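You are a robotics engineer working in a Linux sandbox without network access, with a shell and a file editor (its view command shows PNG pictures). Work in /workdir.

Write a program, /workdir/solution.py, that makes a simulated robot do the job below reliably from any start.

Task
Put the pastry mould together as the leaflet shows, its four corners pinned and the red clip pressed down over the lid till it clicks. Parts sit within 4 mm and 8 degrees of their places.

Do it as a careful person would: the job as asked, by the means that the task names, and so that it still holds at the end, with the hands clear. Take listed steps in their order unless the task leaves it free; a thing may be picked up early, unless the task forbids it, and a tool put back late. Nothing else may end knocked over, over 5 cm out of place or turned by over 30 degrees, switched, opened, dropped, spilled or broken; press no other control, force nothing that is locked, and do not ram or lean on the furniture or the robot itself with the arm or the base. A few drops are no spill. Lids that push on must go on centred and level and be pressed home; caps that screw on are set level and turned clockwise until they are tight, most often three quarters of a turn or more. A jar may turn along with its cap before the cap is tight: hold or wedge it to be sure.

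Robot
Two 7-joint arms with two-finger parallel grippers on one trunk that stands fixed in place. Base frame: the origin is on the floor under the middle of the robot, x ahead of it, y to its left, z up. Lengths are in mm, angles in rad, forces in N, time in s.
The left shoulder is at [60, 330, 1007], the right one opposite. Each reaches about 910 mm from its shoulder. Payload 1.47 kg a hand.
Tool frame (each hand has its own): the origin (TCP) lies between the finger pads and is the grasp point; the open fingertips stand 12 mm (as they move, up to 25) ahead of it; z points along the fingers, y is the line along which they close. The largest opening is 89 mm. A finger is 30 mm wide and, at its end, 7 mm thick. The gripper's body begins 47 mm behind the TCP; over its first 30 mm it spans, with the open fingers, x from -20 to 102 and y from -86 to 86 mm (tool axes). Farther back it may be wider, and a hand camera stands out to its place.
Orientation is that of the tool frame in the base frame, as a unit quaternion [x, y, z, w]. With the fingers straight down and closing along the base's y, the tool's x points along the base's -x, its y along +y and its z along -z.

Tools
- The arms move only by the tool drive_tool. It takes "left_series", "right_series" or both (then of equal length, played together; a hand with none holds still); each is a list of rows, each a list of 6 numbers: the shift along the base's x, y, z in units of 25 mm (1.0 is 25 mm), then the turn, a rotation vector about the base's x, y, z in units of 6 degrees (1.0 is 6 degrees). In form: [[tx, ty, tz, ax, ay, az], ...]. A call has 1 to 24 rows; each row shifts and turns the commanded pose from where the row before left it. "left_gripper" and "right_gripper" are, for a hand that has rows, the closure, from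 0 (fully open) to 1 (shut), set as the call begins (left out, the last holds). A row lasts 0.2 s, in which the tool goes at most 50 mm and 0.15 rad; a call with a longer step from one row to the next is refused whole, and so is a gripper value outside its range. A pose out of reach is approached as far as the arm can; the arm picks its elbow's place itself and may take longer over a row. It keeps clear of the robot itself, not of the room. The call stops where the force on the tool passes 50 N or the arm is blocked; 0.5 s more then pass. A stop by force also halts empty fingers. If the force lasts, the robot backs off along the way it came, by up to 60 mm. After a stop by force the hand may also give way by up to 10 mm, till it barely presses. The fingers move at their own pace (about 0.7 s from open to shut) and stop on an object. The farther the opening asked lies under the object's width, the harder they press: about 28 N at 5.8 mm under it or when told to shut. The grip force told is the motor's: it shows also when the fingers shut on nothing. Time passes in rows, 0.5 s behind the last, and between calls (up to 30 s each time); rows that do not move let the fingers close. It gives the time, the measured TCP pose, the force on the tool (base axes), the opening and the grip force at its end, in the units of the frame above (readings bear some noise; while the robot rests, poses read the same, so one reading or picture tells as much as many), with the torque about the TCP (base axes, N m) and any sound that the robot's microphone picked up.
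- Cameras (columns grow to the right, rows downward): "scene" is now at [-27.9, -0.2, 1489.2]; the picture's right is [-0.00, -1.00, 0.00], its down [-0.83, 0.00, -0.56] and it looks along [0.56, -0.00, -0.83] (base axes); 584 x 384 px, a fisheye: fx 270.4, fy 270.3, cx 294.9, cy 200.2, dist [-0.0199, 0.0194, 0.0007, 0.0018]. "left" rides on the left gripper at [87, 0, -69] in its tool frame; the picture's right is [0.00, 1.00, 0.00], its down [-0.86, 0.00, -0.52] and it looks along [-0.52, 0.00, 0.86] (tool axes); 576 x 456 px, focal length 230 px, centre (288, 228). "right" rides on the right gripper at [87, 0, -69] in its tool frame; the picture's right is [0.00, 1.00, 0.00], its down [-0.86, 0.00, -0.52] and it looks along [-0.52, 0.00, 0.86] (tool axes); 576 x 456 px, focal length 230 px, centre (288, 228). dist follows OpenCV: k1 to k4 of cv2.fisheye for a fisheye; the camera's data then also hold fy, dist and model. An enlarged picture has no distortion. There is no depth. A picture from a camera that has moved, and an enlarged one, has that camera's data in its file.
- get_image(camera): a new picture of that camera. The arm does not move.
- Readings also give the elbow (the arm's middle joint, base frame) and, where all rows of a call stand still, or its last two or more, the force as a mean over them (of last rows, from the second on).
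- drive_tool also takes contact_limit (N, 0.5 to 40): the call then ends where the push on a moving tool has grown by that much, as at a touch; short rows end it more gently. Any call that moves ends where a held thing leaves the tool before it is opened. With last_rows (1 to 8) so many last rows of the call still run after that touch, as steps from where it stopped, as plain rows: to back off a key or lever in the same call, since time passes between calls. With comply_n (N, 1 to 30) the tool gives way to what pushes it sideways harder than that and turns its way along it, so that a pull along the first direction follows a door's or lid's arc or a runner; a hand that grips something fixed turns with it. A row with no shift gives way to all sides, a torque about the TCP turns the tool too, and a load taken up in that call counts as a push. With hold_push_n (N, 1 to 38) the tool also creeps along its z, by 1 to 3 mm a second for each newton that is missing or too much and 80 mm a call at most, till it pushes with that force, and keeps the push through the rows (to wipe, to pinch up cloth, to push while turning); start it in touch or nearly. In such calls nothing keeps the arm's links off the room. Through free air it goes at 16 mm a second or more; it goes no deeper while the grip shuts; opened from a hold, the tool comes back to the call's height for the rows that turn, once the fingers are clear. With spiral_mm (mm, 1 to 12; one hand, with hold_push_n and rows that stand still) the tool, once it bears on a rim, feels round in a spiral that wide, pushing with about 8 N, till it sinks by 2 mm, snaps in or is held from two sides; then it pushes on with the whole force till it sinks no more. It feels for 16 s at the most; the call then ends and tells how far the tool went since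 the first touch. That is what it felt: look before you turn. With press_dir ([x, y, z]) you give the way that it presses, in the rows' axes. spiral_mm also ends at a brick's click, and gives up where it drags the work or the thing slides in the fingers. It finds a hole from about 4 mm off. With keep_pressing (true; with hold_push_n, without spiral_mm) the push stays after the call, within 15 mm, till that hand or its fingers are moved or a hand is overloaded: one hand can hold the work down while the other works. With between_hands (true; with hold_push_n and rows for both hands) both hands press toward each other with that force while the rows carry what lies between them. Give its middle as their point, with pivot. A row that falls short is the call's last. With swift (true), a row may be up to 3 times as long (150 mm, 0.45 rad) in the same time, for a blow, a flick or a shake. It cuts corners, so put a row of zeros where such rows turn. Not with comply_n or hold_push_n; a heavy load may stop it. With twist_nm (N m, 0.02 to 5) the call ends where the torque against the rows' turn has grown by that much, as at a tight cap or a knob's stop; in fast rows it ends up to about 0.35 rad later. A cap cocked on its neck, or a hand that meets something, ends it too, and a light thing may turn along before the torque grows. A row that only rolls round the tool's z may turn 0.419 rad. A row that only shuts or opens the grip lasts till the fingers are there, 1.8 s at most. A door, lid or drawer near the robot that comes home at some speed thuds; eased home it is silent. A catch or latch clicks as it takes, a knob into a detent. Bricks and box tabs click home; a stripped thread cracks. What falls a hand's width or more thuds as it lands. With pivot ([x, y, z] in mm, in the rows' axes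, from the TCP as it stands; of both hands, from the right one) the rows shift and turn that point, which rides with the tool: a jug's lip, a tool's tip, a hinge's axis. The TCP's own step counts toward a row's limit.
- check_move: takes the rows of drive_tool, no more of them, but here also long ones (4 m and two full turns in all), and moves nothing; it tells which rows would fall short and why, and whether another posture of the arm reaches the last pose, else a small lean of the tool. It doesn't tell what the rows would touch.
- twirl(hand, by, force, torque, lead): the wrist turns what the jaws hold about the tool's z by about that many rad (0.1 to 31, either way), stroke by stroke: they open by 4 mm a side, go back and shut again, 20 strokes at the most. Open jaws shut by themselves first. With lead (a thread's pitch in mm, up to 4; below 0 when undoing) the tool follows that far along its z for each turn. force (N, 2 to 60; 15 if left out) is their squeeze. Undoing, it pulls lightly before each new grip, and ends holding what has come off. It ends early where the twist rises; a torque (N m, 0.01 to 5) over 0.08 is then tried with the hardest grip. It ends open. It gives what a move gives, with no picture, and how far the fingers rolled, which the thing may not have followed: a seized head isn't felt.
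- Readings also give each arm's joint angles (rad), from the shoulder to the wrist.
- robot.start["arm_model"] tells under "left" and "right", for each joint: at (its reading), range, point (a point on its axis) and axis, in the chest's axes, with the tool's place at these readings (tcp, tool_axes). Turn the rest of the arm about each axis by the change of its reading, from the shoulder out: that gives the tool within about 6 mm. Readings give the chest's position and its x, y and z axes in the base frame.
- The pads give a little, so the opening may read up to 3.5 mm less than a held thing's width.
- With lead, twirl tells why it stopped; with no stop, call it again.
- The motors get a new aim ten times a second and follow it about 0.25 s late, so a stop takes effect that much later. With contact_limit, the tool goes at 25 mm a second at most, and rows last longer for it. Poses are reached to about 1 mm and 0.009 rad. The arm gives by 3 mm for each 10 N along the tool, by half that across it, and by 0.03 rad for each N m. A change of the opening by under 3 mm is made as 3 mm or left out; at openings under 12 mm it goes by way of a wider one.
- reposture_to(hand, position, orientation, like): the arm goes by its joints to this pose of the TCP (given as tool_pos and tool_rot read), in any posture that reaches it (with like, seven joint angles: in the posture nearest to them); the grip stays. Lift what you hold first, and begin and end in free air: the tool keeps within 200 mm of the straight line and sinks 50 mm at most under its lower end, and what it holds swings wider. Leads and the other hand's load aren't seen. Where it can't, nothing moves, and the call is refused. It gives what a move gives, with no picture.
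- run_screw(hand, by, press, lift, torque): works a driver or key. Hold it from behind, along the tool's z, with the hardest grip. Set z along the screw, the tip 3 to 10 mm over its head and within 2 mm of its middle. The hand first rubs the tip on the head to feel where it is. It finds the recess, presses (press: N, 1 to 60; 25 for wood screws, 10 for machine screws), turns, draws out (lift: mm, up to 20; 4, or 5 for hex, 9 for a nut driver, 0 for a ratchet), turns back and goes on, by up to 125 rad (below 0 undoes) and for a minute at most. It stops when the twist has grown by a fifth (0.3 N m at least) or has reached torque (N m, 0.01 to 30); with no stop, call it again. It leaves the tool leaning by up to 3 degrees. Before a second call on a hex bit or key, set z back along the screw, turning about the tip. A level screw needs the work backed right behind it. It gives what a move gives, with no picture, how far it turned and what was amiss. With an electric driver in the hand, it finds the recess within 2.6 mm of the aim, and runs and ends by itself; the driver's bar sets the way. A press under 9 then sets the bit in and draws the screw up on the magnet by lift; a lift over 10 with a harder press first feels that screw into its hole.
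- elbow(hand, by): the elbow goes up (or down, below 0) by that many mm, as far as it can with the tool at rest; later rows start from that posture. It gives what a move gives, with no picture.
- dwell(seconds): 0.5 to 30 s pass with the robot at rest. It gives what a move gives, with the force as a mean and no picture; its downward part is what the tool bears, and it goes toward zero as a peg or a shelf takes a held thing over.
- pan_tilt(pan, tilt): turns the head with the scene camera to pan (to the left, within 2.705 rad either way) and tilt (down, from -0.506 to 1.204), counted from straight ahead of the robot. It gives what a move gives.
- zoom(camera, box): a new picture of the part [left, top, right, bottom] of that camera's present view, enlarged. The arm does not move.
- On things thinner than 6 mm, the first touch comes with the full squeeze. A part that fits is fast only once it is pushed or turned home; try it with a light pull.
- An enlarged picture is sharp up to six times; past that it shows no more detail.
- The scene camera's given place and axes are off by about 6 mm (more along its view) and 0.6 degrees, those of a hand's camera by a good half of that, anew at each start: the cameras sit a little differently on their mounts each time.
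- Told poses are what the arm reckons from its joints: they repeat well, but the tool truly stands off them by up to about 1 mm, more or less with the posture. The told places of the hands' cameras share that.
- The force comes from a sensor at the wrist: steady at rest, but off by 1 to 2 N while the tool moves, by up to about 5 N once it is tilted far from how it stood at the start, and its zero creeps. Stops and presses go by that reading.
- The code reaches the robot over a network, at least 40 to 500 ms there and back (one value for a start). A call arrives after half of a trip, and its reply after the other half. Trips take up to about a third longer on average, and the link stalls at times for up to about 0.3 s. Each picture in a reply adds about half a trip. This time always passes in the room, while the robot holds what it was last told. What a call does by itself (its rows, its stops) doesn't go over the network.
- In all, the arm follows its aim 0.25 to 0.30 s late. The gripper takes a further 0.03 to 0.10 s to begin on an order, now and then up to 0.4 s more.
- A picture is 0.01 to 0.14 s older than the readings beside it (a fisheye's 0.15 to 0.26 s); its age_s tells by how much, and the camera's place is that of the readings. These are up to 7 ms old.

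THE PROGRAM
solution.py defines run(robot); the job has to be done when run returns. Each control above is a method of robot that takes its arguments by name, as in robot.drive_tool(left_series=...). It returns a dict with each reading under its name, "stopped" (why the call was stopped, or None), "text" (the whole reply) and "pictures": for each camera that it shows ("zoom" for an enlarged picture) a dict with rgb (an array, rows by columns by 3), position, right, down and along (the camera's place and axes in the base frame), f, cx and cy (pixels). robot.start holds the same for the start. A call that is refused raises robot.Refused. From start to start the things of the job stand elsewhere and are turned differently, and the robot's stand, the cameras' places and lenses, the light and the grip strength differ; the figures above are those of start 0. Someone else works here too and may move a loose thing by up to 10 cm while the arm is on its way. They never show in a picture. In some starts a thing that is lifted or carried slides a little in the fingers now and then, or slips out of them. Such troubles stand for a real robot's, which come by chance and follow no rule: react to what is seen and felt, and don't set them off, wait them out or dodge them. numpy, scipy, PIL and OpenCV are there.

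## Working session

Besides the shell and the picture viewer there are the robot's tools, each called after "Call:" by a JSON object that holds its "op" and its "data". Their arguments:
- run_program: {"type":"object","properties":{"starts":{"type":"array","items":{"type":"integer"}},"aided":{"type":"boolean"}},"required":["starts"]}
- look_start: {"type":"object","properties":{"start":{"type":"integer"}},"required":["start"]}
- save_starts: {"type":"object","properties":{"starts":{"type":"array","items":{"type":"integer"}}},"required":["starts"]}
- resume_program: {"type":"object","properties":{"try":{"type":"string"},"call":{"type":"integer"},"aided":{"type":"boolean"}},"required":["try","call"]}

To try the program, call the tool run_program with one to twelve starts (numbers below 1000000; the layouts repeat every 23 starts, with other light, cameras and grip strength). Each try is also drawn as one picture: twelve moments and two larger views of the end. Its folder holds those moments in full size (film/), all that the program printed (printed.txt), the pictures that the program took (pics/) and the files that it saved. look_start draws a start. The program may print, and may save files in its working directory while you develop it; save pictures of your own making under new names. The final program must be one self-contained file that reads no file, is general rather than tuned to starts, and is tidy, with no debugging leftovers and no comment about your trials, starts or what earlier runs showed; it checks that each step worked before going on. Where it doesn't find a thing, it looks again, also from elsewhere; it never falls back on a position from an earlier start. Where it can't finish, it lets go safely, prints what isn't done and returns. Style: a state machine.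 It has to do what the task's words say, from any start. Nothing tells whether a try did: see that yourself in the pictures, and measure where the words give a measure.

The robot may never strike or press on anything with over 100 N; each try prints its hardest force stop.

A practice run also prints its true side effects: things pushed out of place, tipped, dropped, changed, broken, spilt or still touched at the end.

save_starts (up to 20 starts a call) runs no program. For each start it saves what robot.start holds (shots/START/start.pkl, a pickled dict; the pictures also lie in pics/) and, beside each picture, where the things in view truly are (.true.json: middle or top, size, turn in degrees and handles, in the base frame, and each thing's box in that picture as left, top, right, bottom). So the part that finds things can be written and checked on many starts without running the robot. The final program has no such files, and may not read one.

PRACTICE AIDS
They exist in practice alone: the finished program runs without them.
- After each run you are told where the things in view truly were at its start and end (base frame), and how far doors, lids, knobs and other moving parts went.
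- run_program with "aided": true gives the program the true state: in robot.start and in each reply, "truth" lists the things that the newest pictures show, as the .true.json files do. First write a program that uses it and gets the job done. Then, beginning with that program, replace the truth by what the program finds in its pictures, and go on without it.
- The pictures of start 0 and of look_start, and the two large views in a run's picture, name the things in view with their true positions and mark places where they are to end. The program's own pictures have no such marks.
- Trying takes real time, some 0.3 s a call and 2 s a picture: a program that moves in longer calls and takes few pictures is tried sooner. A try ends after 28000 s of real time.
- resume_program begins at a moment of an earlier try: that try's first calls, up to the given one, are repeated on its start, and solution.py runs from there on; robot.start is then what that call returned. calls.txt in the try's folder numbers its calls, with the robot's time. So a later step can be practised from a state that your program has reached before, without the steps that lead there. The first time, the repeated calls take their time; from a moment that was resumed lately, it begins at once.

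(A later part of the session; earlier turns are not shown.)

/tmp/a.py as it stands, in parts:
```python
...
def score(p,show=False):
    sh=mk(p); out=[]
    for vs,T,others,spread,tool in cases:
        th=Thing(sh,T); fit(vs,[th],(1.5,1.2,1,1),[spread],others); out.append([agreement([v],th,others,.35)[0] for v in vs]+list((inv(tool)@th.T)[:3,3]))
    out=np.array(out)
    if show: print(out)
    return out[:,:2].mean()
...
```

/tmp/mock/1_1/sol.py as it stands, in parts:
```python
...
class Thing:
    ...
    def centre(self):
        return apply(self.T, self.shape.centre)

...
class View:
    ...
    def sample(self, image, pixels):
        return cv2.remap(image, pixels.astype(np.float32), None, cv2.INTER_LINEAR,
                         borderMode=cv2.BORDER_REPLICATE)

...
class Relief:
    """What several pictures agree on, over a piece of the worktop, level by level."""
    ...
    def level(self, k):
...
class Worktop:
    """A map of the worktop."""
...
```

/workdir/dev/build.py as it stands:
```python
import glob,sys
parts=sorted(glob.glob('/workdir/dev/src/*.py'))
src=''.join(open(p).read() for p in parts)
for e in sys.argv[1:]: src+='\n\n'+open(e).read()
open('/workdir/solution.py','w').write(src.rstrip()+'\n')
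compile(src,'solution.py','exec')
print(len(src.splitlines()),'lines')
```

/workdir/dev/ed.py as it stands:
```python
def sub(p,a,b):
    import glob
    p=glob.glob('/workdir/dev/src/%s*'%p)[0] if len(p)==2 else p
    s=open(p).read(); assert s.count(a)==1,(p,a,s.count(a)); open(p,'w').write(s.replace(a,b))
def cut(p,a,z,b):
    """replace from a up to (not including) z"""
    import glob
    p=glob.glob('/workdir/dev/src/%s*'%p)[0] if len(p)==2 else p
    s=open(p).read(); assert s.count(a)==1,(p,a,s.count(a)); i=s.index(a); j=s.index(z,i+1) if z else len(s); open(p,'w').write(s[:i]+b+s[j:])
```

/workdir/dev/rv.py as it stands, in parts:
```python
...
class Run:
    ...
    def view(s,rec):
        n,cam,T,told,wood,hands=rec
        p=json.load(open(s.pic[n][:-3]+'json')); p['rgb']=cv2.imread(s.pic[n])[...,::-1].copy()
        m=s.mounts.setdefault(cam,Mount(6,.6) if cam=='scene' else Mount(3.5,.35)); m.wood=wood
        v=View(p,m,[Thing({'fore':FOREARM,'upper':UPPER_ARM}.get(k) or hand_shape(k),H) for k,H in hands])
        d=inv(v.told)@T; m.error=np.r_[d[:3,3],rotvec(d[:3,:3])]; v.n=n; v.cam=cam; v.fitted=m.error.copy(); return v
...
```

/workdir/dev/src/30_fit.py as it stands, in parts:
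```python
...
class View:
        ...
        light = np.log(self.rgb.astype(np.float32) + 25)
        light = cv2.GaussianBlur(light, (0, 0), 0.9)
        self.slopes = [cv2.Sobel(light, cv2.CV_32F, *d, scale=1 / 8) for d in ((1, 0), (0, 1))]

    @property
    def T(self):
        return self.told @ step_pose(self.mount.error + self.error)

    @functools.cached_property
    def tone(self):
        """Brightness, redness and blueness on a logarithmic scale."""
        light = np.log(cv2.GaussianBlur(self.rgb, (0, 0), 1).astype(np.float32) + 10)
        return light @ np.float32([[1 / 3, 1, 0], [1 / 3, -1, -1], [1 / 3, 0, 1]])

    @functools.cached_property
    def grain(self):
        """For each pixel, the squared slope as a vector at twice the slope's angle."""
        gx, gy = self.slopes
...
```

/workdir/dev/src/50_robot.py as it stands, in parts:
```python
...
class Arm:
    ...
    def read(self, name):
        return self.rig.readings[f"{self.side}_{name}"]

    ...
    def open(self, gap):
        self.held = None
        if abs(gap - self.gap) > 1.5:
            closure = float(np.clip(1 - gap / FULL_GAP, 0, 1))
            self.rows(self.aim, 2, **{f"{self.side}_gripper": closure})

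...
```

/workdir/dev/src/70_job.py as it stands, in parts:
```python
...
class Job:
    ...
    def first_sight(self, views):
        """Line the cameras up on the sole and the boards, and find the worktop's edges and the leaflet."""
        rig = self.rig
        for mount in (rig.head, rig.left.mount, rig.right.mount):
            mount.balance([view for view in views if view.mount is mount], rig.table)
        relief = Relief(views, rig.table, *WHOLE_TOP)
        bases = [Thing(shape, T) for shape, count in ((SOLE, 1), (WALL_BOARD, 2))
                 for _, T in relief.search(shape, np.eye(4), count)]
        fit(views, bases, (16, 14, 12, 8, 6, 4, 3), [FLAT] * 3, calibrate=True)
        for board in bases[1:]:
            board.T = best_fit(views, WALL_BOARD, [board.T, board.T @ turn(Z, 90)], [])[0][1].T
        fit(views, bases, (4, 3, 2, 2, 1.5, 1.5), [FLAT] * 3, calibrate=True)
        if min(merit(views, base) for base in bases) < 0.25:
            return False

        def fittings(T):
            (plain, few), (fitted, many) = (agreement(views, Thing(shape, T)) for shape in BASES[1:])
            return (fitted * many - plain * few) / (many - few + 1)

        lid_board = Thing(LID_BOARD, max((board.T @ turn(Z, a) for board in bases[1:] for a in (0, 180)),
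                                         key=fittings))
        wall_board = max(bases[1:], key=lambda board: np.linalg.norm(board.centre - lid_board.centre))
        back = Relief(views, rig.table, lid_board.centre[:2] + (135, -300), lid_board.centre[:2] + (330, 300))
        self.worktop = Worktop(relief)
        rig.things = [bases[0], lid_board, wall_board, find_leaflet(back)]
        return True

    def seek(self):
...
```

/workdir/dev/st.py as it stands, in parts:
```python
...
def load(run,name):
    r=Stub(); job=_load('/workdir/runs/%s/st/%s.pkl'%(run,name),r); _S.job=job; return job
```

```bash
cd /workdir && cat dev/src/30_fit.py; sed -n 1,120p dev/src/40_search.py
```

```text
# ---------------------------------------------------------------- pictures and fitting

def step_pose(d):
    return pose(d[:3], spin(d[3:]))


def pose_of(picture):
    axes = np.column_stack([picture["right"], picture["down"], picture["along"]])
    return pose(picture["position"], Rotation.from_matrix(axes).as_matrix())


def ramp(value, none, full):
    return np.clip((value - none) / (full - none), 0, 1)


class Mount:
    """How a camera truly sits, against where it is said to sit."""

    def __init__(self, spread_mm, spread_degrees):
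        self.error = np.zeros(6)
        self.spread = np.repeat([spread_mm, spread_degrees * DEG], 3)
        self.wood = None

    def balance(self, views, table):
        """Take the worktop's colour in these pictures as this camera's reference."""
        grid = np.stack(np.meshgrid(np.arange(350, 850, 10), np.arange(-450, 650, 10), table), -1)
        tones = []
        for view in views:
            pixels = view.project(grid.reshape(-1, 3))[0]
            tones.append(view.sample(view.tone, pixels[None])[0][view.inside(pixels)])
        tones = np.concatenate(tones)
        warm = tones[(tones[:, 1] > 0.03) & (tones[:, 2] < -0.12)]
        self.wood = np.median(warm[warm[:, 0] > np.percentile(warm[:, 0], 80) - 0.5], 0)


class View:
    """A picture without distortion, with the hands as they stood when it was taken."""

    def __init__(self, picture, mount, hands):
        self.rgb, self.mount, self.hands = picture["rgb"], mount, hands
        self.f, self.middle = picture["f"], np.array([picture["cx"], picture["cy"]])
        self.told = pose_of(picture)
        self.error = np.zeros(6)
        self.cover = bulk_of(hands)
        light = np.log(self.rgb.astype(np.float32) + 25)
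        light = cv2.GaussianBlur(light, (0, 0), 0.9)
        self.slopes = [cv2.Sobel(light, cv2.CV_32F, *d, scale=1 / 8) for d in ((1, 0), (0, 1))]

    @property
    def T(self):
        return self.told @ step_pose(self.mount.error + self.error)

    def tone(self):
        """Brightness, redness and blueness on a logarithmic scale."""
        light = np.log(cv2.GaussianBlur(self.rgb, (0, 0), 1).astype(np.float32) + 10)
        return light @ np.float32([[1 / 3, 1, 0], [1 / 3, -1, -1], [1 / 3, 0, 1]])

    def grain(self):
        """For each pixel, the squared slope as a vector at twice the slope's angle."""
        gx, gy = self.slopes
        return np.dstack([(gx * gx - gy * gy).sum(2), 2 * (gx * gy).sum(2)])

    def colours(self):
        """How well each pixel goes with each of COLOURS, from 0 to 255."""
        bright, red, blue = np.moveaxis(self.tone - self.mount.wood, 2, 0)
        grey = ramp(blue, 0.04, 0.14) * ramp(red, -0.4, -0.3) * ramp(red, 0.25, 0.12)
        maps = [ramp(np.abs(red), 0.2, 0.12) * ramp(np.abs(blue), 0.22, 0.14) * ramp(bright, -0.9, -0.6),
                ramp(red, -0.22, -0.33), ramp(red, 0.3, 0.5), ramp(blue, -0.12, -0.3),
                grey * ramp(bright, -0.25, -0.65), grey * ramp(bright, -0.9, -0.6),
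                grey * ramp(bright, -0.8, -0.45)]
        return (255 * np.array(maps)).astype(np.uint8)

    def project(self, points):
        q = apply(inv(self.T), points)
        return self.middle + self.f * q[..., :2] / np.maximum(q[..., 2:], 1), q

    def inside(self, pixels, border=3):
        return ((pixels > border) & (pixels < np.array(self.rgb.shape[1::-1]) - 1 - border)).all(-1)

    def sample(self, image, pixels):
        return cv2.remap(image, pixels.astype(np.float32), None, cv2.INTER_LINEAR,
                         borderMode=cv2.BORDER_REPLICATE)

    def shows(self, thing):
        pixel, q = self.project(thing.centre)
        return q[2] > 10 and self.inside(pixel, -self.f * thing.shape.radius / q[2])

    def visible(self, thing, others):
        """The thing's edges in its own frame, less those that are out of sight."""
        eye = self.T[:3, 3]
        edges = thing.shape.outline(apply(inv(thing.T), eye))
        edges = edges.only(self.inside(self.project(apply(thing.T, edges.points))[0]))
        world = apply(thing.T, edges.points)
        return edges.only(~(self.cover.hides(world, eye, 0.8) | others.hides(world, eye)))

    def match(self, T, edges, reach):
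        """Look across each edge point, as far as reach (mm), for the picture's own edge."""
        world = apply(T, edges.points)
        pixels, q = self.project(world)
        along, outward = (self.project(world + 0.1 * way @ T[:3, :3].T)[0] - pixels
                          for way in (edges.tangents, edges.outward))
        scale = self.f / np.maximum(q[:, 2], 20)
        weight = edges.weight * np.minimum(1, np.linalg.norm(along, axis=1) * 10 / scale)
        along = unit(along)
        normal = along[:, ::-1] * (-1, 1)
        normal *= np.where((normal * outward).sum(1, keepdims=True) < 0, -1, 1)
        span = max(2.0, reach * np.median(scale))
        stride = max(0.5, span / 24)
        offsets = np.arange(-math.ceil(span / stride), math.ceil(span / stride) + 1) * stride
        probes = pixels[:, None] + offsets[:, None] * normal[:, None]
        gx, gy = (self.sample(slope, probes) for slope in self.slopes)
        across = np.linalg.norm(gx * normal[:, :1, None] + gy * normal[:, 1:, None], axis=2)
        beside = np.linalg.norm(gx * along[:, :1, None] + gy * along[:, 1:, None], axis=2)
        edge = across[:, 1:-1]
        peak = (edge >= across[:, :-2]) & (edge > across[:, 2:]) & (edge > 1.7 * beside[:, 1:-1])
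        firm = peak * edge ** 2 / (edge ** 2 + 0.035 ** 2)
        for colour in set(edges.inner) - {-1}:
            rows = edges.inner == colour
            inner, outer = (self.sample(self.colours[colour], probes[rows, 1:-1] + k * normal[rows, None])
                            for k in (-2.5, 3))
            firm[rows] *= 0.15 + 0.85 * ramp(inner.astype(int) - outer, 0, 100)
        best = (firm * edge ** 0.3 * np.exp(-1.5 * (offsets[1:-1] / span) ** 2)).argmax(1)
        rows = np.arange(len(best))
        before, at, after = (across[rows, best + k] for k in range(3))
        shift = 0.5 * (before - after) / np.minimum(before - 2 * at + after, -1e-6)
        offset = offsets[best + 1] + stride * np.clip(shift, -0.5, 0.5)
        slope = np.column_stack([normal, -(normal * q[:, :2]).sum(1) / q[:, 2]]) * scale[:, None]
        return dict(offset=offset, firm=firm[rows, best], weight=weight, span=span, scale=scale,
                    slope=slope, q=q, world=world)


def cover_for(thing, others):
    """The other things that stand near enough to hide a part of this one."""
    return bulk_of([other for other in others if other is not thing
                    and np.linalg.norm(other.centre - thing.centre)
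                    < other.shape.radius + thing.shape.radius + 60])


LOOSE = np.repeat([20.0, 20 * DEG], 3)
WOBBLE = np.repeat([0.5, 0.08 * DEG], 3)


def fit(views, things, reaches, spreads=None, others=(), calibrate=False, wobble=False):
    """Move the things till their edges lie on those of the pictures.

    spreads gives for each thing how far it may be off (base axes, about its centre; a 6x6
    root of the covariance, six deviations, or None for a thing that stays). With calibrate
    the cameras' mounts are fitted too, with wobble each picture's own small error.
    """
    spreads = [LOOSE] * len(things) if spreads is None else spreads
    free = [(thing, s) for thing, s in zip(things, spreads) if s is not None]
    free += [(mount, mount.spread) for mount in {view.mount for view in views} if calibrate]
    free += [(view, WOBBLE) for view in views if wobble]
    slot = {id(item): slice(6 * k, 6 * k + 6) for k, (item, _) in enumerate(free)}
    prior, moved = np.zeros((6 * len(free),) * 2), np.zeros(6 * len(free))
    for item, s in free:
        root = np.linalg.inv(np.diag(s) if np.ndim(s) == 1 else s)
        prior[slot[id(item)], slot[id(item)]] = root.T @ root
        moved[slot[id(item)]] = getattr(item, "error", 0)
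    pairs = []
    for count, reach in enumerate(reaches):
        if count % 3 == 0:
            pairs = []
            for thing in things:
                cover = cover_for(thing, (*things, *others))
                pairs += [(thing, view, view.visible(thing, cover)) for view in views
                          if view.shows(thing)]
            pairs = [pair for pair in pairs if len(pair[2].points) > 5]
        if not pairs:
            return
        blocks = []
        for thing, view, edges in pairs:
            m = view.match(thing.T, edges, reach)
            J = np.zeros((len(m["q"]), len(moved)))
            push = m["slope"] @ view.T[:3, :3].T
            if id(thing) in slot:
                J[:, slot[id(thing)]] = np.hstack([push, np.cross(m["world"] - thing.centre, push)])
            for item in (view, view.mount):
                if id(item) in slot:
                    J[:, slot[id(item)]] = -np.hstack([m["slope"], np.cross(m["q"], m["slope"])])
            noise = np.hypot(0.7, 0.3 * m["scale"]) * 2.5
            blocks.append((J, m["offset"], m["weight"] * m["firm"] / noise ** 2,
                           np.full(len(J), max(0.8, m["span"] / 3))))
        J, offset, weight, width = (np.concatenate(column) for column in zip(*blocks))
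        d = np.zeros(len(moved))
        for widen in (2.5, 1.5, 1, 1):
            w = weight / (1 + ((offset - J @ d) / (width * widen)) ** 2) ** 2
            d = np.linalg.solve((J.T * w) @ J + prior, (J.T * w) @ offset - prior @ moved)
        moved += d
        for item, _ in free:
            part = d[slot[id(item)]]
            if isinstance(item, Thing):
                item.T = pose(item.centre) @ step_pose(part) @ pose(-item.centre) @ item.T
            else:
                item.error = item.error + part


def grid(pivot, axis, degrees, xs=(0,), ys=(0,), zs=(0,)):
    """Moves in the base frame: turns about the pivot's axis and shifts along its axes."""
    turns = np.array([turn(axis, a) for a in degrees])
    moves = np.repeat(turns[:, None], len(xs) * len(ys) * len(zs), 1)
    moves[..., :3, 3] = list(itertools.product(xs, ys, zs))
    return pivot @ moves.reshape(-1, 4, 4) @ inv(pivot)


def scan(views, thing, moves, others, count=3):
    """Of the poses that the moves lead to, a few distinct ones whose edges the pictures show best."""
    cover, score = cover_for(thing, others), np.zeros(len(moves))
    for view in (view for view in views if view.shows(thing)):
        edges = view.visible(thing, cover)
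        if len(edges.points) > 5:
            edges = edges.only(np.linspace(0, len(edges.points) - 1, 120).astype(int))
            ends = [apply(thing.T, edges.points + k * edges.tangents) for k in (0, 0.1)]
            for first in range(0, len(moves), 2000):
                some = moves[first:first + 2000]
                here, there = (view.project(end @ some[:, :3, :3].transpose(0, 2, 1) + some[:, None, :3, 3])[0]
                               for end in ends)
                u, v = np.moveaxis(unit(there - here), 2, 0)
                a, b = np.moveaxis(view.sample(view.grain, here), 2, 0)
                along = (a * (v * v - u * u) - b * 2 * u * v) / (np.hypot(a, b) + 0.04 ** 2)
                score[first:first + 2000] += ramp(along, 0.3, 1) @ edges.weight
    corners = apply(thing.T, thing.shape.centre + thing.shape.half * [[1, 1, 1], [-1, -1, -1], [1, -1, -1]])
    corners = corners @ moves[:, :3, :3].transpose(0, 2, 1) + moves[:, None, :3, 3]
    found = []
    for _ in range(count):
        best = score.argmax()
        found.append(moves[best] @ thing.T)
        score[np.linalg.norm(corners - corners[best], axis=2).max(1) < 2.5] = -1
    return found


def agreement(views, thing, others=(), slack=0.8):
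    """The share of the thing's visible edges that the pictures show, and how much is visible."""
    cover = cover_for(thing, others)
    found = total = 0.0
    for view in (view for view in views if view.shows(thing)):
        edges = view.visible(thing, cover)
        if len(edges.points) > 5:
            m = view.match(thing.T, edges, 2 * slack)
            near = np.exp(-0.5 * (m["offset"] / np.maximum(0.8, slack * m["scale"])) ** 2)
            found += (m["weight"] * m["firm"] * near).sum()
            total += m["weight"].sum()
    return found / (total + 5), total


def colouring(views, thing, others=()):
    """The mean share, over the thing's colours, of its visible faces that look as they should."""
    cover = cover_for(thing, others)
    found, total = np.zeros((2, len(COLOURS)))
    for view in (view for view in views if view.shows(thing)):
        eye = view.T[:3, 3]
        points, paint = thing.shape.patches(apply(inv(thing.T), eye), thing.T[2, :3])
        world = apply(thing.T, points)
        pixels = view.project(world)[0]
        keep = view.inside(pixels) & ~view.cover.hides(world, eye, 0.8) & ~cover.hides(world, eye)
        columns, rows = np.rint(pixels[keep]).astype(int).T
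        np.add.at(found, paint[keep], view.colours[paint[keep], rows, columns] / 255)
        np.add.at(total, paint[keep], 1)
    weight = np.minimum(total, 10)
    return (weight @ (found / np.maximum(total, 1)) + 0.5) / (weight.sum() + 1)


# ---------------------------------------------------------------- searching the worktop

CELL, LEVEL, BINS, RIM = 2.5, 4.0, 12, 104
BASES = (SOLE, WALL_BOARD, LID_BOARD)


def evidence(view, table):
    """Pictures of how firmly an edge of each level direction, or each colour, shows near a pixel."""
    power = np.hypot(view.grain[..., 0], view.grain[..., 1])
    angle = 0.5 * np.arctan2(view.grain[..., 1], view.grain[..., 0])
    nx, ny = np.cos(angle), np.sin(angle)
    v, u = np.indices(angle.shape, np.float32)
    ridge = np.ones(angle.shape, bool)
    for side in (-1, 1):
        ridge &= power >= view.sample(power, np.dstack([u + side * nx, v + side * ny]))
    T = view.T
    slant = -(nx * (u - view.middle[0]) + ny * (v - view.middle[1])) / view.f
    normal = np.dstack([nx, ny, slant]) @ T[:3, :3].T
    heading = np.arctan2(normal[..., 0], -normal[..., 1]) / math.pi * BINS
    firm = ridge * power / (power + 0.04 ** 2)
    scale = view.f * max(-T[2, 2], 0.5) / (T[2, 3] - table - 30)
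    disc = cv2.getStructuringElement(cv2.MORPH_ELLIPSE, (2 * round(2.2 * scale) + 1,) * 2)
    maps = []
    for b in range(BINS):
        off = np.abs((heading - b + BINS / 2) % BINS - BINS / 2)
        near = cv2.dilate((255 * firm * ramp(off, 1.5, 0.7)).astype(np.uint8), disc)
        clutter = cv2.blur(near, (round(24 * scale),) * 2)
        maps.append(cv2.subtract(near, clutter // 3 * 2))
    maps += [cv2.dilate(colour, disc) for colour in view.colours]
    clear = np.full(angle.shape, 255, np.uint8)
    for hand in view.hands:
        for solid in hand.shape.solids:
            pixels, q = view.project(apply(hand.T, solid.skin(100)))
            if q[:, 2].min() > 5:
                cv2.fillConvexPoly(clear, cv2.convexHull(pixels.astype(np.int32)), 0)
    clear = cv2.erode(clear, disc)
    maps = np.dstack(maps + [clear]) & clear[..., None]
    return [np.ascontiguousarray(maps[..., k:k + 4]) for k in range(0, maps.shape[2], 4)]


class Relief:
    """What several pictures agree on, over a piece of the worktop, level by level."""

    def __init__(self, views, table, low, high):
        self.views, self.table, self.low = views, table, np.array(low, float)
        self.size = np.ceil((np.array(high) - low) / CELL).astype(int)
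        self.maps = [evidence(view, table) for view in views]
        self.levels = {}

    def level(self, k):
        if k not in self.levels:
            nx, ny = self.size + 2 * RIM
            total = np.zeros((5, nx, ny, 4), np.uint16)
            for view, maps in zip(self.views, self.maps):
                into = inv(view.T)
                corner = apply(into, (*(self.low - RIM * CELL), self.table + k * LEVEL))
                lens = np.array([[view.f, 0, view.middle[0]], [0, view.f, view.middle[1]], [0, 0, 1]])
                H = lens @ np.column_stack([into[:3, 1] * CELL, into[:3, 0] * CELL, corner])
                for part, image in zip(total, maps):
                    part += cv2.warpPerspective(image, H, (ny, nx),
                                                flags=cv2.WARP_INVERSE_MAP | cv2.INTER_NEAREST)
            total = np.moveaxis(total, 3, 1).reshape(20, nx, ny)
            self.levels[k] = (total[:-1] * (255 / (total[-1] + np.float32(90)))).astype(np.uint8)
        return self.levels[k]

    def search(self, shape, rest, count):
        """The likeliest poses of the shape when it rests so, each with a score from 0 to 1."""
        points, headings, paints = features(shape, rest)
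        levels = [self.level(k) for k in np.rint(points[:, 2] / LEVEL).astype(int)]
        span = (shape.symmetry or 1) if abs(rest[2, 2]) > 0.99 else 360
        reach = np.hypot(points[:, 0], points[:, 1]).max()
        yaws = np.linspace(0, span, math.ceil(span / min(15, 4.5 / reach / DEG)), False)
        nx, ny = self.size
        best, best_yaw = np.zeros((nx, ny), np.uint16), np.zeros((nx, ny), np.float32)
        for yaw in yaws:
            cells = np.rint(apply(turn(Z, yaw), points)[:, :2] / CELL).astype(int) + RIM
            channels = np.where(paints < 0, np.rint((headings + yaw) / 180 * BINS) % BINS, BINS + paints)
            score = np.zeros((nx, ny), np.uint16)
            for level, channel, (i, j) in zip(levels, channels.astype(int), cells):
                score += level[channel, i:i + nx, j:j + ny]
            best_yaw[score > best] = yaw
            np.maximum(best, score, out=best)
        found, clear = [], round((120 if shape in BASES else min(22, 0.8 * reach)) / CELL)
        for _ in range(count):
            i, j = np.unravel_index(best.argmax(), best.shape)
            place = pose((*(self.low + CELL * np.array([i, j])), self.table))
            found.append((best[i, j] / 255 / len(points), place @ turn(Z, best_yaw[i, j]) @ rest))
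            best[max(i - clear, 0):i + clear + 1, max(j - clear, 0):j + clear + 1] = 0
        return found


def features(shape, rest):
    """Level edges and coloured faces of a resting shape that show from above."""
    edges, faces = [], []
    for eye in ((0, 0, 400), (150, 0, 400), (-150, 0, 400), (0, 150, 400), (0, -150, 400)):
        seen = shape.outline(apply(inv(rest), eye))
        points, tangents, weight = seen.points, seen.tangents @ rest[:3, :3].T, seen.weight
        edges.append(np.column_stack([apply(rest, points), np.arctan2(tangents[:, 1], tangents[:, 0]) / DEG,
                                      -np.ones(len(points)), weight * (np.abs(tangents[:, 2]) < 0.35)]))
        points, paints = shape.patches(apply(inv(rest), eye), rest[2, :3])
        faces.append(np.column_stack([apply(rest, points), np.zeros(len(points)), paints,
                                      1 / np.bincount(paints, minlength=1)[paints]]))
    rows = []
    for part, count in zip(map(np.concatenate, (edges, faces)), (30, 90) if shape is LEAFLET else (90, 30)):
        steps = np.cumsum(part[:, 5])
        rows.append(part[np.searchsorted(steps, (np.arange(count) + 0.5) / count * steps[-1])])
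    rows = np.concatenate(rows)
    return rows[:, :3], rows[:, 3], rows[:, 4]


def resting(shape, degrees, height=0):
    """The shape tipped by so much, its middle over the origin and its lowest point at that height."""
    T = turn(Y if shape is CLIP else X, degrees) @ pose(-shape.centre)
    return shifted(T, Z * (height - apply(T, shape.skin)[:, 2].min()))


TIPS = {LONG: (0, 92, -90), SHORT: (0, 93, -86), CHIMNEY: (0, 40, 86, 180), PIN: (0,), LID: (0,), CLIP: (0,)}
FALLEN = {PIN: (87,), LID: (157,), CLIP: (90,)}
```

```bash
cd /workdir && sed -n 120,280p dev/src/40_search.py; cat dev/det.py; cat dev/dv.py; /usr/bin/time -v python3 dev/det.py 1 2>&1 | grep -i "maximum res\|elapsed" ; python3 - <<'EOF'
from PIL import Image; import glob
for p in sorted(glob.glob('/workdir/runs/019_start9/pics/*.png'))[:8]: print(p[-20:],Image.open(p).size)
EOF
```

```text
def rests(shape, *tables):
    """The ways in which the shape may rest on the worktop or on a board."""
    if shape not in TIPS:
        return [np.eye(4)]
    return [resting(shape, tip, height) for table in tables or (TIPS, FALLEN)
            for tip in table.get(shape, ()) for height in (0, BOARD_HEIGHT)]


def squared(thing, rest, table):
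    """The thing's pose, with the slope and the height that the rest gives it."""
    shape, up, now = thing.shape, rest[2, :3], thing.T[2, :3]
    if not shape.symmetry:
        up = np.array([*(math.hypot(*up[:2]) * unit(now[:2])), up[2]])
    elif shape.symmetry == 180 and up[:2] @ now[:2] < 0:
        up = up * (-1, -1, 1)
    axis = np.cross(up, now)
    rot = thing.T[:3, :3] @ spin(unit(axis) * math.atan2(np.linalg.norm(axis), up @ now))
    return pose((*thing.centre[:2], table + apply(rest, shape.centre)[2]), rot) @ pose(-shape.centre)


def levelled(T, before):
    """A round thing's pose, rolled so that its y axis is level if it lies, else as it was before."""
    return frame(T[:3, 3], np.cross(Z, T[:3, 2]) if 10 < tilt_of(T) < 170 else before[:3, 1], T[:3, 2])


def twins(shape, T):
    """The pose, and the one that looks much like it."""
    return [T, T @ turn(Z, 180)] if shape in (LONG, SHORT, LID_BOARD) else [T]


SETTLE = (5, 4, 3, 2.5, 2, 1.5)
RESTING = np.array([8, 8, 4, 6 * DEG, 6 * DEG, 8 * DEG])
SQUARE = np.array([4, 4, 0.15, 0.15 * DEG, 0.15 * DEG, 4 * DEG])
FLAT = np.array([15, 15, 0.05, 0.01 * DEG, 0.01 * DEG, 10 * DEG])


def merit(views, thing, others=()):
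    """How well the pictures bear the thing out, from 0 to 1."""
    share, amount = agreement(views, thing, others)
    return share * (0.35 + 0.65 * colouring(views, thing, others)) * min(1, amount / 40)


def enough(shape):
    return 0.24 if shape is PIN else 0.3


def best_fit(views, shape, guesses, others, spread=None):
    """Each guess fitted to the pictures, as (merit, thing), the best first."""
    spread = (FLAT if shape in BASES else RESTING) if spread is None else spread
    tried = []
    for T in guesses:
        thing = Thing(shape, T)
        fit(views, [thing], SETTLE, [spread], others)
        tried.append((merit(views, thing, others), thing))
    return sorted(tried, key=lambda entry: -entry[0])


def refit(views, thing, moves, others, spread):
    """Fit the thing where it is thought to be, or after one of the moves if that is clearly better."""
    worth, fitted = best_fit(views, thing.shape, [thing.T], others, spread)[0]
    rival, moved = best_fit(views, thing.shape, scan(views, thing, moves, others), others, spread)[0]
    doubt = 0.04 + 4 / (agreement(views, moved, others)[1] + 1)
    if rival > max(worth + doubt, enough(thing.shape)):
        worth, fitted = rival, moved
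    thing.T = fitted.T
    return worth


def settle(views, thing, others, table):
    """A thing that seems to rest nearly flat is taken to rest flat, unless the pictures gainsay it."""
    def distance(T):
        return abs(apply(T, thing.shape.centre)[2] - thing.centre[2]) / 5 + apart(T, thing.T)[1] / 10

    T = min((squared(thing, rest, table) for rest in rests(thing.shape)), key=distance)
    if thing.shape in TIPS and distance(T) < 1.3:
        worth, flat = best_fit(views, thing.shape, [T], others, SQUARE)[0]
        if worth > (0.6 if thing.shape is PIN else 0.82) * merit(views, thing, others):
            thing.T = flat.T


def clashes(thing, others, table):
    """Whether the thing would stick in the worktop or take up another thing's room."""
    skin = thing.skin
    if skin[:, 2].min() < table - 6:
        return True
    for other in others:
        gap = np.linalg.norm(other.centre - thing.centre)
        if gap < other.shape.radius + thing.shape.radius:
            distance = bulk_of([other], 1).distance(skin)
            if other.shape in BASES:
                if (distance < -2.5).mean() > 0.1 or distance.min() < -5:
                    return True
            elif (distance < 4).mean() > 0.3 or gap < 10:
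                return True
    return False


def polish(views, shape, guesses, others):
    """The best fit near the guesses; a thing that fits poorly may be propped up on something."""
    worth, thing = best_fit(views, shape, [twin for T in guesses for twin in twins(shape, T)], others)[0]
    if shape in TIPS and tilt_of(thing.T) > 20 and 0.15 < worth < 0.5:
        axes = (X, Z) if shape.symmetry else [unit(np.cross(thing.T[2, :3], Z))]
        guesses = [T @ pose(shape.centre) @ turn(axis, a) @ pose(-shape.centre)
                   for T in twins(shape, thing.T) for axis in axes for a in (-22, -11, 11, 22)]
        worth, thing = max([(worth, thing), best_fit(views, shape, guesses, others)[0]], key=lambda e: e[0])
    return worth, thing


def find(relief, shape, count, known, ways, hints=()):
    """Up to count things of this shape that rest in one of these ways, the best first."""
    guesses = sorted((guess for rest in ways for guess in relief.search(shape, rest, count + 3)),
                     key=lambda guess: -guess[0])
    guesses = [T for _, T in guesses if not clashes(Thing(shape, T), known, relief.table)]
    guesses = [twin for T in [*hints, *guesses[:5 * count + 3]] for twin in twins(shape, T)]
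    found = []
    for worth, thing in best_fit(relief.views, shape, guesses, known):
        if len(found) < count and worth > 0.6 * enough(shape) and not clashes(thing, known + found, relief.table):
            worth, thing = polish(relief.views, shape, [thing.T], known + found)
            if worth > enough(shape) and not clashes(thing, known + found, relief.table):
                settle(relief.views, thing, known, relief.table)
                thing.T = thing.T if shape.symmetry else levelled(thing.T, np.eye(4))
                found.append(thing)
    return found


def find_leaflet(relief):
    """The leaflet stands at the back, with bare wood before its foot."""
    return Thing(LEAFLET, relief.search(LEAFLET, np.eye(4), 1)[0][1])


class Worktop:
    """A map of the worktop."""

    def __init__(self, relief):
        level = relief.level(0)[BINS:, RIM:-RIM, RIM:-RIM]
        wood = ndimage.binary_opening(level[COLOURS.index("wood")] > 110, iterations=4)
        top = ndimage.binary_closing(np.pad(wood | (level[COLOURS.index("green")] > 128), 12), iterations=12)
        self.low = relief.low - 12 * CELL
        self.inside = ndimage.distance_transform_edt(ndimage.binary_fill_holes(top)) * CELL

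    def lookup(self, chart, points):
        cells = (np.asarray(points)[..., :2] - self.low) / CELL
        return ndimage.map_coordinates(chart, np.moveaxis(cells, -1, 0), order=0)

    def inset(self, points):
        """How far the points lie inside the worktop's edges."""
        return self.lookup(self.inside, points)

    def clearance(self, points, things):
        """How far the points lie from the ground that the things cover."""
        free = np.ones(self.inside.shape, np.uint8)
        for thing in things:
            cells = (thing.skin[:, 1::-1] - self.low[::-1]) / CELL
            cv2.fillConvexPoly(free, cv2.convexHull(np.rint(cells).astype(np.int32)), 0)
        return self.lookup(cv2.distanceTransform(free, cv2.DIST_L2, 5) * CELL, points)
# offline detection test: det.py starts...
exec(open('/workdir/dev/dv.py').read())
cv2.setNumThreads(1)
class Fake:
    class Refused(Exception): pass
    def __init__(s,n): s.start=pickle.load(open(f'/workdir/shots/{n}/start.pkl','rb'))
def near(th,truth):
    c=[(np.linalg.norm(th.centre-t['centre']),t) for t in truth if SH.get(t['name']) is th.shape]
    if not c: return ''
    d,t=min(c,key=lambda e:e[0]); dy=(yaw_of(th.T)-t['yaw']+180)%360-180
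    if th.shape.symmetry<360: dy=(dy+90)%180-90 if th.shape.symmetry else 0
    bad=d>7 or abs(tilt_of(th.T)-t['tilt'])>6 or abs(dy)>3
    return '[BAD d%.0f t%.0f/%d dy%.0f]'%(d,tilt_of(th.T),t['tilt'],dy) if bad else ''
if __name__=='__main__':
  for s in map(int,sys.argv[1:]):
    views,truth,mounts=load(s); t0=time.time()
    job=Job(Fake(s)); rig=job.rig; rig.head,rig.left.mount,rig.right.mount=mounts['scene'],mounts['left'],mounts['right']
    vs=[v for v in views if v.tag in('scene','survey')]
    ok=job.first_sight(vs); job.take_stock(vs,*WHOLE_TOP)
    print(s,ok,len(rig.things),' '.join('%s%s%.2f'%(t.shape.name[:2],near(t,truth) if t.shape not in BASES[1:] else '',merit(vs,t,rig.things)) for t in rig.things if t.shape is not LEAFLET).replace('0.','.'),'leaf',job.all_of(LEAFLET)[0].T[:2,3].round(),round(yaw_of(job.all_of(LEAFLET)[0].T)),'%.0fs'%(time.time()-t0),flush=True)
    pickle.dump(([(t.shape.name,t.T) for t in rig.things],job.worktop.low,job.worktop.inside),open('/workdir/data/scene%d.pkl'%s,'wb'))
import sys,time,pickle,importlib.util,glob
src=''.join(open(p).read() for p in sorted(glob.glob('/workdir/dev/src/*.py')))
import os; open('/tmp/sol_dev%d.tmp'%os.getpid(),'w').write(src); os.replace('/tmp/sol_dev%d.tmp'%os.getpid(),'/tmp/sol_dev.py'); sys.path.insert(0,'/tmp'); sys.dont_write_bytecode=True
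from sol_dev import *
np.set_printoptions(precision=2,suppress=True,linewidth=170)
STARTS=[0,1,2,4,5,6,7,8,9,12,13,17,19]
SH={'mould sole':SOLE,'long mould wall':LONG,'short mould wall':SHORT,'corner pin':PIN,'mould lid':LID,'pastry chimney':CHIMNEY,'lid clip':CLIP,'mould wall board':WALL_BOARD,'mould lid board':LID_BOARD}
def load(s):
    data,truth=pickle.load(open(f'/workdir/data/{s}.pkl','rb'))
    mounts={'scene':Mount(5,0.5),'left':Mount(2.5,0.3),'right':Mount(2.5,0.3)}
    views=[]
    for p in data:
        p['rgb']=cv2.imdecode(p['rgb'],1)
        if p['tag']=='wide': continue
        v=View(p,mounts[p['cam']],[Thing(hand_shape(round(p['gap'])),p['tool'])] if 'tool' in p else [])
        v.tag=p['tag']; v.cam=p['cam']; v.of=p.get('of'); views.append(v)
    for m in mounts.values(): m.balance([v for v in views if v.mount is m and v.tag in('scene','survey')],740)
    return views,truth,mounts
def from_truth(t):
    sh=SH[t['name']]; T=pose(t['centre'])@turn(Z,t['yaw'])@pose(-sh.centre)
    return Thing(sh,T)
def overlay(view,things,gamma=1,others=True):
    im=(255*(view.rgb[...,::-1]/255.)**gamma).astype('u1').copy()
    for th in things:
        rest=[t for t in things if t is not th]
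        pts=view.visible(th,bulk_of(rest if others else [])).points
        for u,v in view.project(apply(th.T,pts))[0]: cv2.circle(im,(int(u*8),int(v*8)),7,(255,0,255),-1,cv2.LINE_AA,3)
    return im
def sheet(ims,cols,sc,out='/tmp/m.png'):
    ims=[cv2.resize(i,None,fx=sc,fy=sc,interpolation=cv2.INTER_AREA) for i in ims]
    H=max(i.shape[0] for i in ims); W=max(i.shape[1] for i in ims); M=np.zeros((-(-len(ims)//cols)*H,cols*W,3),'u1')
    for k,i in enumerate(ims): M[k//cols*H:k//cols*H+i.shape[0],k%cols*W:k%cols*W+i.shape[1]]=i
    cv2.imwrite(out,M)
t9/pics/000_left.png (576, 456)
9/pics/000_right.png (576, 456)
9/pics/000_scene.png (584, 384)
9/pics/005_scene.png (584, 384)
t9/pics/006_zoom.png (584, 584)
t9/pics/007_zoom.png (584, 584)
t9/pics/008_zoom.png (584, 584)
t9/pics/010_zoom.png (576, 456)
```

```bash
cd /workdir && grep -n "\.tone\|\.slopes\|RIM" dev/src/*.py dev/*.py | cut -c1-150; cat > /tmp/e.py <<'EOF'
exec(open('/workdir/dev/ed.py').read())
sub('30','''    @functools.cached_property
    def tone(self):''','''    def tone(self):''')
sub('30','view.sample(view.tone, pixels','view.sample(view.tone(), pixels')
sub('30','np.moveaxis(self.tone - self','np.moveaxis(self.tone() - self')
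sub('30','''        self.slopes = [cv2.Sobel(light, cv2.CV_32F, *d, scale=1 / 8) for d in ((1, 0), (0, 1))]
''','''        self.slopes = [cv2.Sobel(light, cv2.CV_32F, *d, scale=1 / 8 / SLOPE_UNIT).astype(np.int16)
                       for d in ((1, 0), (0, 1))]
''')
sub('30','gx, gy = self.slopes\n','gx, gy = (slope * SLOPE_UNIT for slope in self.slopes)\n')
sub('30','gx, gy = (self.sample(slope, probes) for slope in self.slopes)','gx, gy = (self.sample(slope, probes) * SLOPE_UNIT for slope in self.slopes)')
sub('30','''def step_pose(d):''','''SLOPE_UNIT = np.float32(1 / 20000)


def step_pose(d):''')
sub('40','2.5, 4.0, 12, 104','2.5, 4.0, 12, 24')
sub('40','''                score += level[channel, i:i + nx, j:j + ny]
''','''                part = level[channel, max(i, 0):max(i + nx, 0), max(j, 0):max(j + ny, 0)]
                score[max(-i, 0):, max(-j, 0):][:part.shape[0], :part.shape[1]] += part
''')
sub('70','''        back = Relief(views, rig.table, lid_board.centre[:2] + (135, -300), lid_board.centre[:2] + (330, 300))
        self.worktop = Worktop(relief)
''','''        self.worktop = Worktop(relief)
        del relief
        back = Relief(views, rig.table, lid_board.centre[:2] + (135, -300), lid_board.centre[:2] + (330, 300))
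''')
EOF
python3 /tmp/e.py; python3 /tmp/mem.py; mkdir -p /tmp/old; cp data/scene*.pkl /tmp/old/; (python3 dev/det.py 0 1 2 4 5 6 7 & python3 dev/det.py 8 9 12 13 17 19; wait) | sort -n; python3 - <<'EOF'
import pickle,numpy as np
for s in (0,1,2,4,5,6,7,8,9,12,13,17,19):
    a,b=[[T for n,T in pickle.load(open(d+'/scene%d.pkl'%s,'rb'))[0] if n=='leaflet'][0] for d in('/tmp/old','/workdir/data')]
    print(s,np.round(np.abs(a-b)[:3,3].max()),end='; ')
EOF
```

```text
dev/src/30_fit.py:30:            tones.append(view.sample(view.tone, pixels[None])[0][view.inside(pixels)])
dev/src/30_fit.py:47:        self.slopes = [cv2.Sobel(light, cv2.CV_32F, *d, scale=1 / 8) for d in ((1, 0), (0, 1))]
dev/src/30_fit.py:62:        gx, gy = self.slopes
dev/src/30_fit.py:68:        bright, red, blue = np.moveaxis(self.tone - self.mount.wood, 2, 0)
dev/src/30_fit.py:114:        gx, gy = (self.sample(slope, probes) for slope in self.slopes)
dev/src/40_search.py:3:CELL, LEVEL, BINS, RIM = 2.5, 4.0, 12, 104
dev/src/40_search.py:52:            nx, ny = self.size + 2 * RIM
dev/src/40_search.py:56:                corner = apply(into, (*(self.low - RIM * CELL), self.table + k * LEVEL))
dev/src/40_search.py:76:            cells = np.rint(apply(turn(Z, yaw), points)[:, :2] / CELL).astype(int) + RIM
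dev/src/40_search.py:255:        level = relief.level(0)[BINS:, RIM:-RIM, RIM:-RIM]
import now 82 peak 82
13 views now 156 peak 156
first now 324 peak 332
stock now 307 peak 424
17.54184913635254 16
hands now 308 peak 424
0 True 16 so.57 li.52 wa.59 li.72 cl.51 lo.56 lo.56 sh.52 sh.53 pi.61 pi.59 pi.58 pi.60 ch.64 ch.58 leaf [ 857. -233.] -85 19s
1 True 16 so.64 li.55 wa.72 li.75 cl.53 lo.53 lo.57 sh.62 sh.58 pi.54 pi.52 pi.53 pi.51 ch.66 ch.61 leaf [ 856. -161.] -88 18s
2 True 16 so.62 li.51 wa.68 li.72 cl.52 lo.66 lo.63 sh.64 sh.57 pi.61 pi.61 pi.55 pi.53 ch.67 ch.59 leaf [ 861. -205.] -85 19s
4 True 16 so.62 li.45 wa.74 li.69 cl.47 lo.68 lo.64 sh.64 sh.49 pi.51 pi.51 pi.49 pi.47 ch.63 ch.50 leaf [812. -42.] -91 19s
5 True 16 so.59 li.54 wa.64 li.62 cl.49 lo.66 lo.54 sh.59 sh.55 pi.57 pi.52 pi.52 pi.52 ch.54 ch.53 leaf [ 774. -136.] -91 21s
6 True 16 so.61 li.54 wa.60 li.74 cl.53 lo.67 lo.51 sh.63 sh.60 pi.56 pi.54 pi.52 pi.50 ch.64 ch.58 leaf [ 777. -136.] -93 21s
7 True 16 so.59 li.49 wa.75 li.72 cl.49 lo.67 lo.64 sh.56 sh.51 pi.55 pi.56 pi.55 pi.50 ch.59 ch.54 leaf [846. -34.] -91 17s
8 True 16 so.58 li.53 wa.68 li.70 cl.53 lo.65 lo.59 sh.64 sh.60 pi.61 pi.59 pi.57 pi.53 ch.58 ch.50 leaf [ 857. -213.] -84 21s
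9 True 16 so.66 li.51 wa.79 li.68 cl.49 lo.62 lo.51 sh.66 sh.62 pi.57 pi.51 pi.52 pi.50 ch.67 ch.61 leaf [799. -45.] -90 20s
12 True 16 so.59 li.46 wa.69 li.62 cl.48 lo.64 lo.64 sh.66 sh.45 pi.50 pi.48 pi.47 pi.47 ch.56 ch.52 leaf [ 801. -188.] -91 18s
13 True 16 so.59 li.37 wa.65 li.59 cl.42 lo.62 lo.56 sh.44 sh.47 pi.55 pi.48 pi.48 pi.46 ch.66 ch.57 leaf [790. -82.] -95 20s
17 True 16 so.56 li.49 wa.72 li.67 cl.44 lo.57 lo.60 sh.58 sh.57 pi.62 pi.60 pi.56 pi.56 ch.60 ch.55 leaf [912. -21.] -94 19s
19 True 16 so.64 li.44 wa.74 li.68 cl.48 lo.64 lo.66 sh.62 sh.58 pi.58 pi.58 pi.56 pi.53 ch.71 ch.60 leaf [815. -54.] -94 20s
0 0.0; 1 0.0; 2 0.0; 4 30.0; 5 0.0; 6 40.0; 7 0.0; 8 0.0; 9 0.0; 12 30.0; 13 0.0; 17 3.0; 19 0.0; 
```

```bash
cd /workdir && python3 - <<'EOF'
import pickle,numpy as np,json,glob
for s in (0,1,2,4,5,6,7,8,9,12,13,17,19):
    a,b=[[T for n,T in pickle.load(open(d+'/scene%d.pkl'%s,'rb'))[0] if n=='leaflet'][0] for d in('/tmp/old','/workdir/data')]
    lb=[T for n,T in pickle.load(open('data/scene%d.pkl'%s,'rb'))[0] if n=='lid board'][0]
    tr=[t for t in pickle.load(open('data/%d.pkl'%s,'rb'))[1] if 'leaflet' in t['name']]
    print(s,a[:2,3].round(),b[:2,3].round(),'board',lb[:2,3].round(),[(t['centre'],t['yaw']) for t in tr])
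EOF
sed -n 220,232p dev/src/20_shapes.py
```

```text
0 [ 857. -233.] [ 857. -233.] board [ 662. -295.] [([941.0, -205.0, 873.0], -84.0)]
1 [ 856. -161.] [ 856. -161.] board [ 663. -248.] [([943.0, -163.0, 873.0], -88.0)]
2 [ 861. -205.] [ 861. -205.] board [ 658. -295.] [([955.0, -219.0, 873.0], -85.0)]
4 [812. -12.] [812. -42.] board [ 612. -145.] [([901.0, -19.0, 873.0], -91.0)]
5 [ 774. -136.] [ 774. -136.] board [ 612. -246.] [([862.0, -158.0, 873.0], -91.0)]
6 [780. -96.] [ 777. -136.] board [ 610. -246.] [([868.0, -121.0, 873.0], -93.0)]
7 [846. -34.] [846. -34.] board [ 661. -144.] [([932.0, -13.0, 873.0], -89.0)]
8 [ 857. -213.] [ 857. -213.] board [ 659. -296.] [([950.0, -212.0, 873.0], -84.0)]
9 [799. -45.] [799. -45.] board [ 609. -142.] [([889.0, -53.0, 873.0], -89.0)]
12 [ 801. -158.] [ 801. -188.] board [ 611. -298.] [([891.0, -165.0, 873.0], -91.0)]
13 [790. -82.] [790. -82.] board [ 610. -143.] [([882.0, -69.0, 873.0], -95.0)]
17 [914. -18.] [912. -21.] board [ 714. -143.] [([999.0, -32.0, 873.0], -93.0)]
19 [815. -54.] [815. -54.] board [ 612. -146.] [([903.0, -65.0, 873.0], -94.0)]
WALL_BOARD = Shape("wall board", [box(130, 135, (0, 11), "green")], 180, 4)
LID_BOARD = Shape("lid board", [box(130, 135, (0, 11), "green")]
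                  + [cone(x, 5, (12, 44), (9, 9), trust=0.5) for x in (-98, -53, -8, 37)]
                  + [cone(x, -70, (12, 19), (12, 12), None, 0.5, ((1, 8.3),)) for x in (-95, -31)]
                  + [box(3, 7, (12, 25), None, 0.3, pose((85 + x, -55 + y, 0)))
                     for x in (-12, 12) for y in (-51, 51)], step=4)
LEAFLET = Shape("leaflet", [box(210, (-2, 150), (-30, 282), None, 0, turn(X, -20)),
                            box(210, (-3, -2), (0, 60), "white", 0, turn(X, -20)),
                            box(210, (-22, -8), (-1, 0), "wood", 0)]
                + [box((s * 225, s * 245), (0, 70), (-1, 0), "wood", 0) for s in (-1, 1)],
                step=5, marks=[box(210, (-4, -3.4), (0, 1))])

HOLES = {LONG: [(-96.5, 6.5, 23), (96.5, 6.5, 23)], SHORT: [(-41.5, 6.5, 57.3), (41.5, 6.5, 57.3)],
```

```bash
cd /workdir && rm -rf runs/019_start{13,15,16,18,24,31,35,6} && python3 dev/build.py dev/hook.py && rm -rf backup/src_020 && cp -r dev/src backup/src_020; (nohup sh -c 'for i in $(seq 200); do free -m | sed -n 2p; sleep 10; done' > /tmp/free.log 2>&1 &)
```

```text
2304 lines
```

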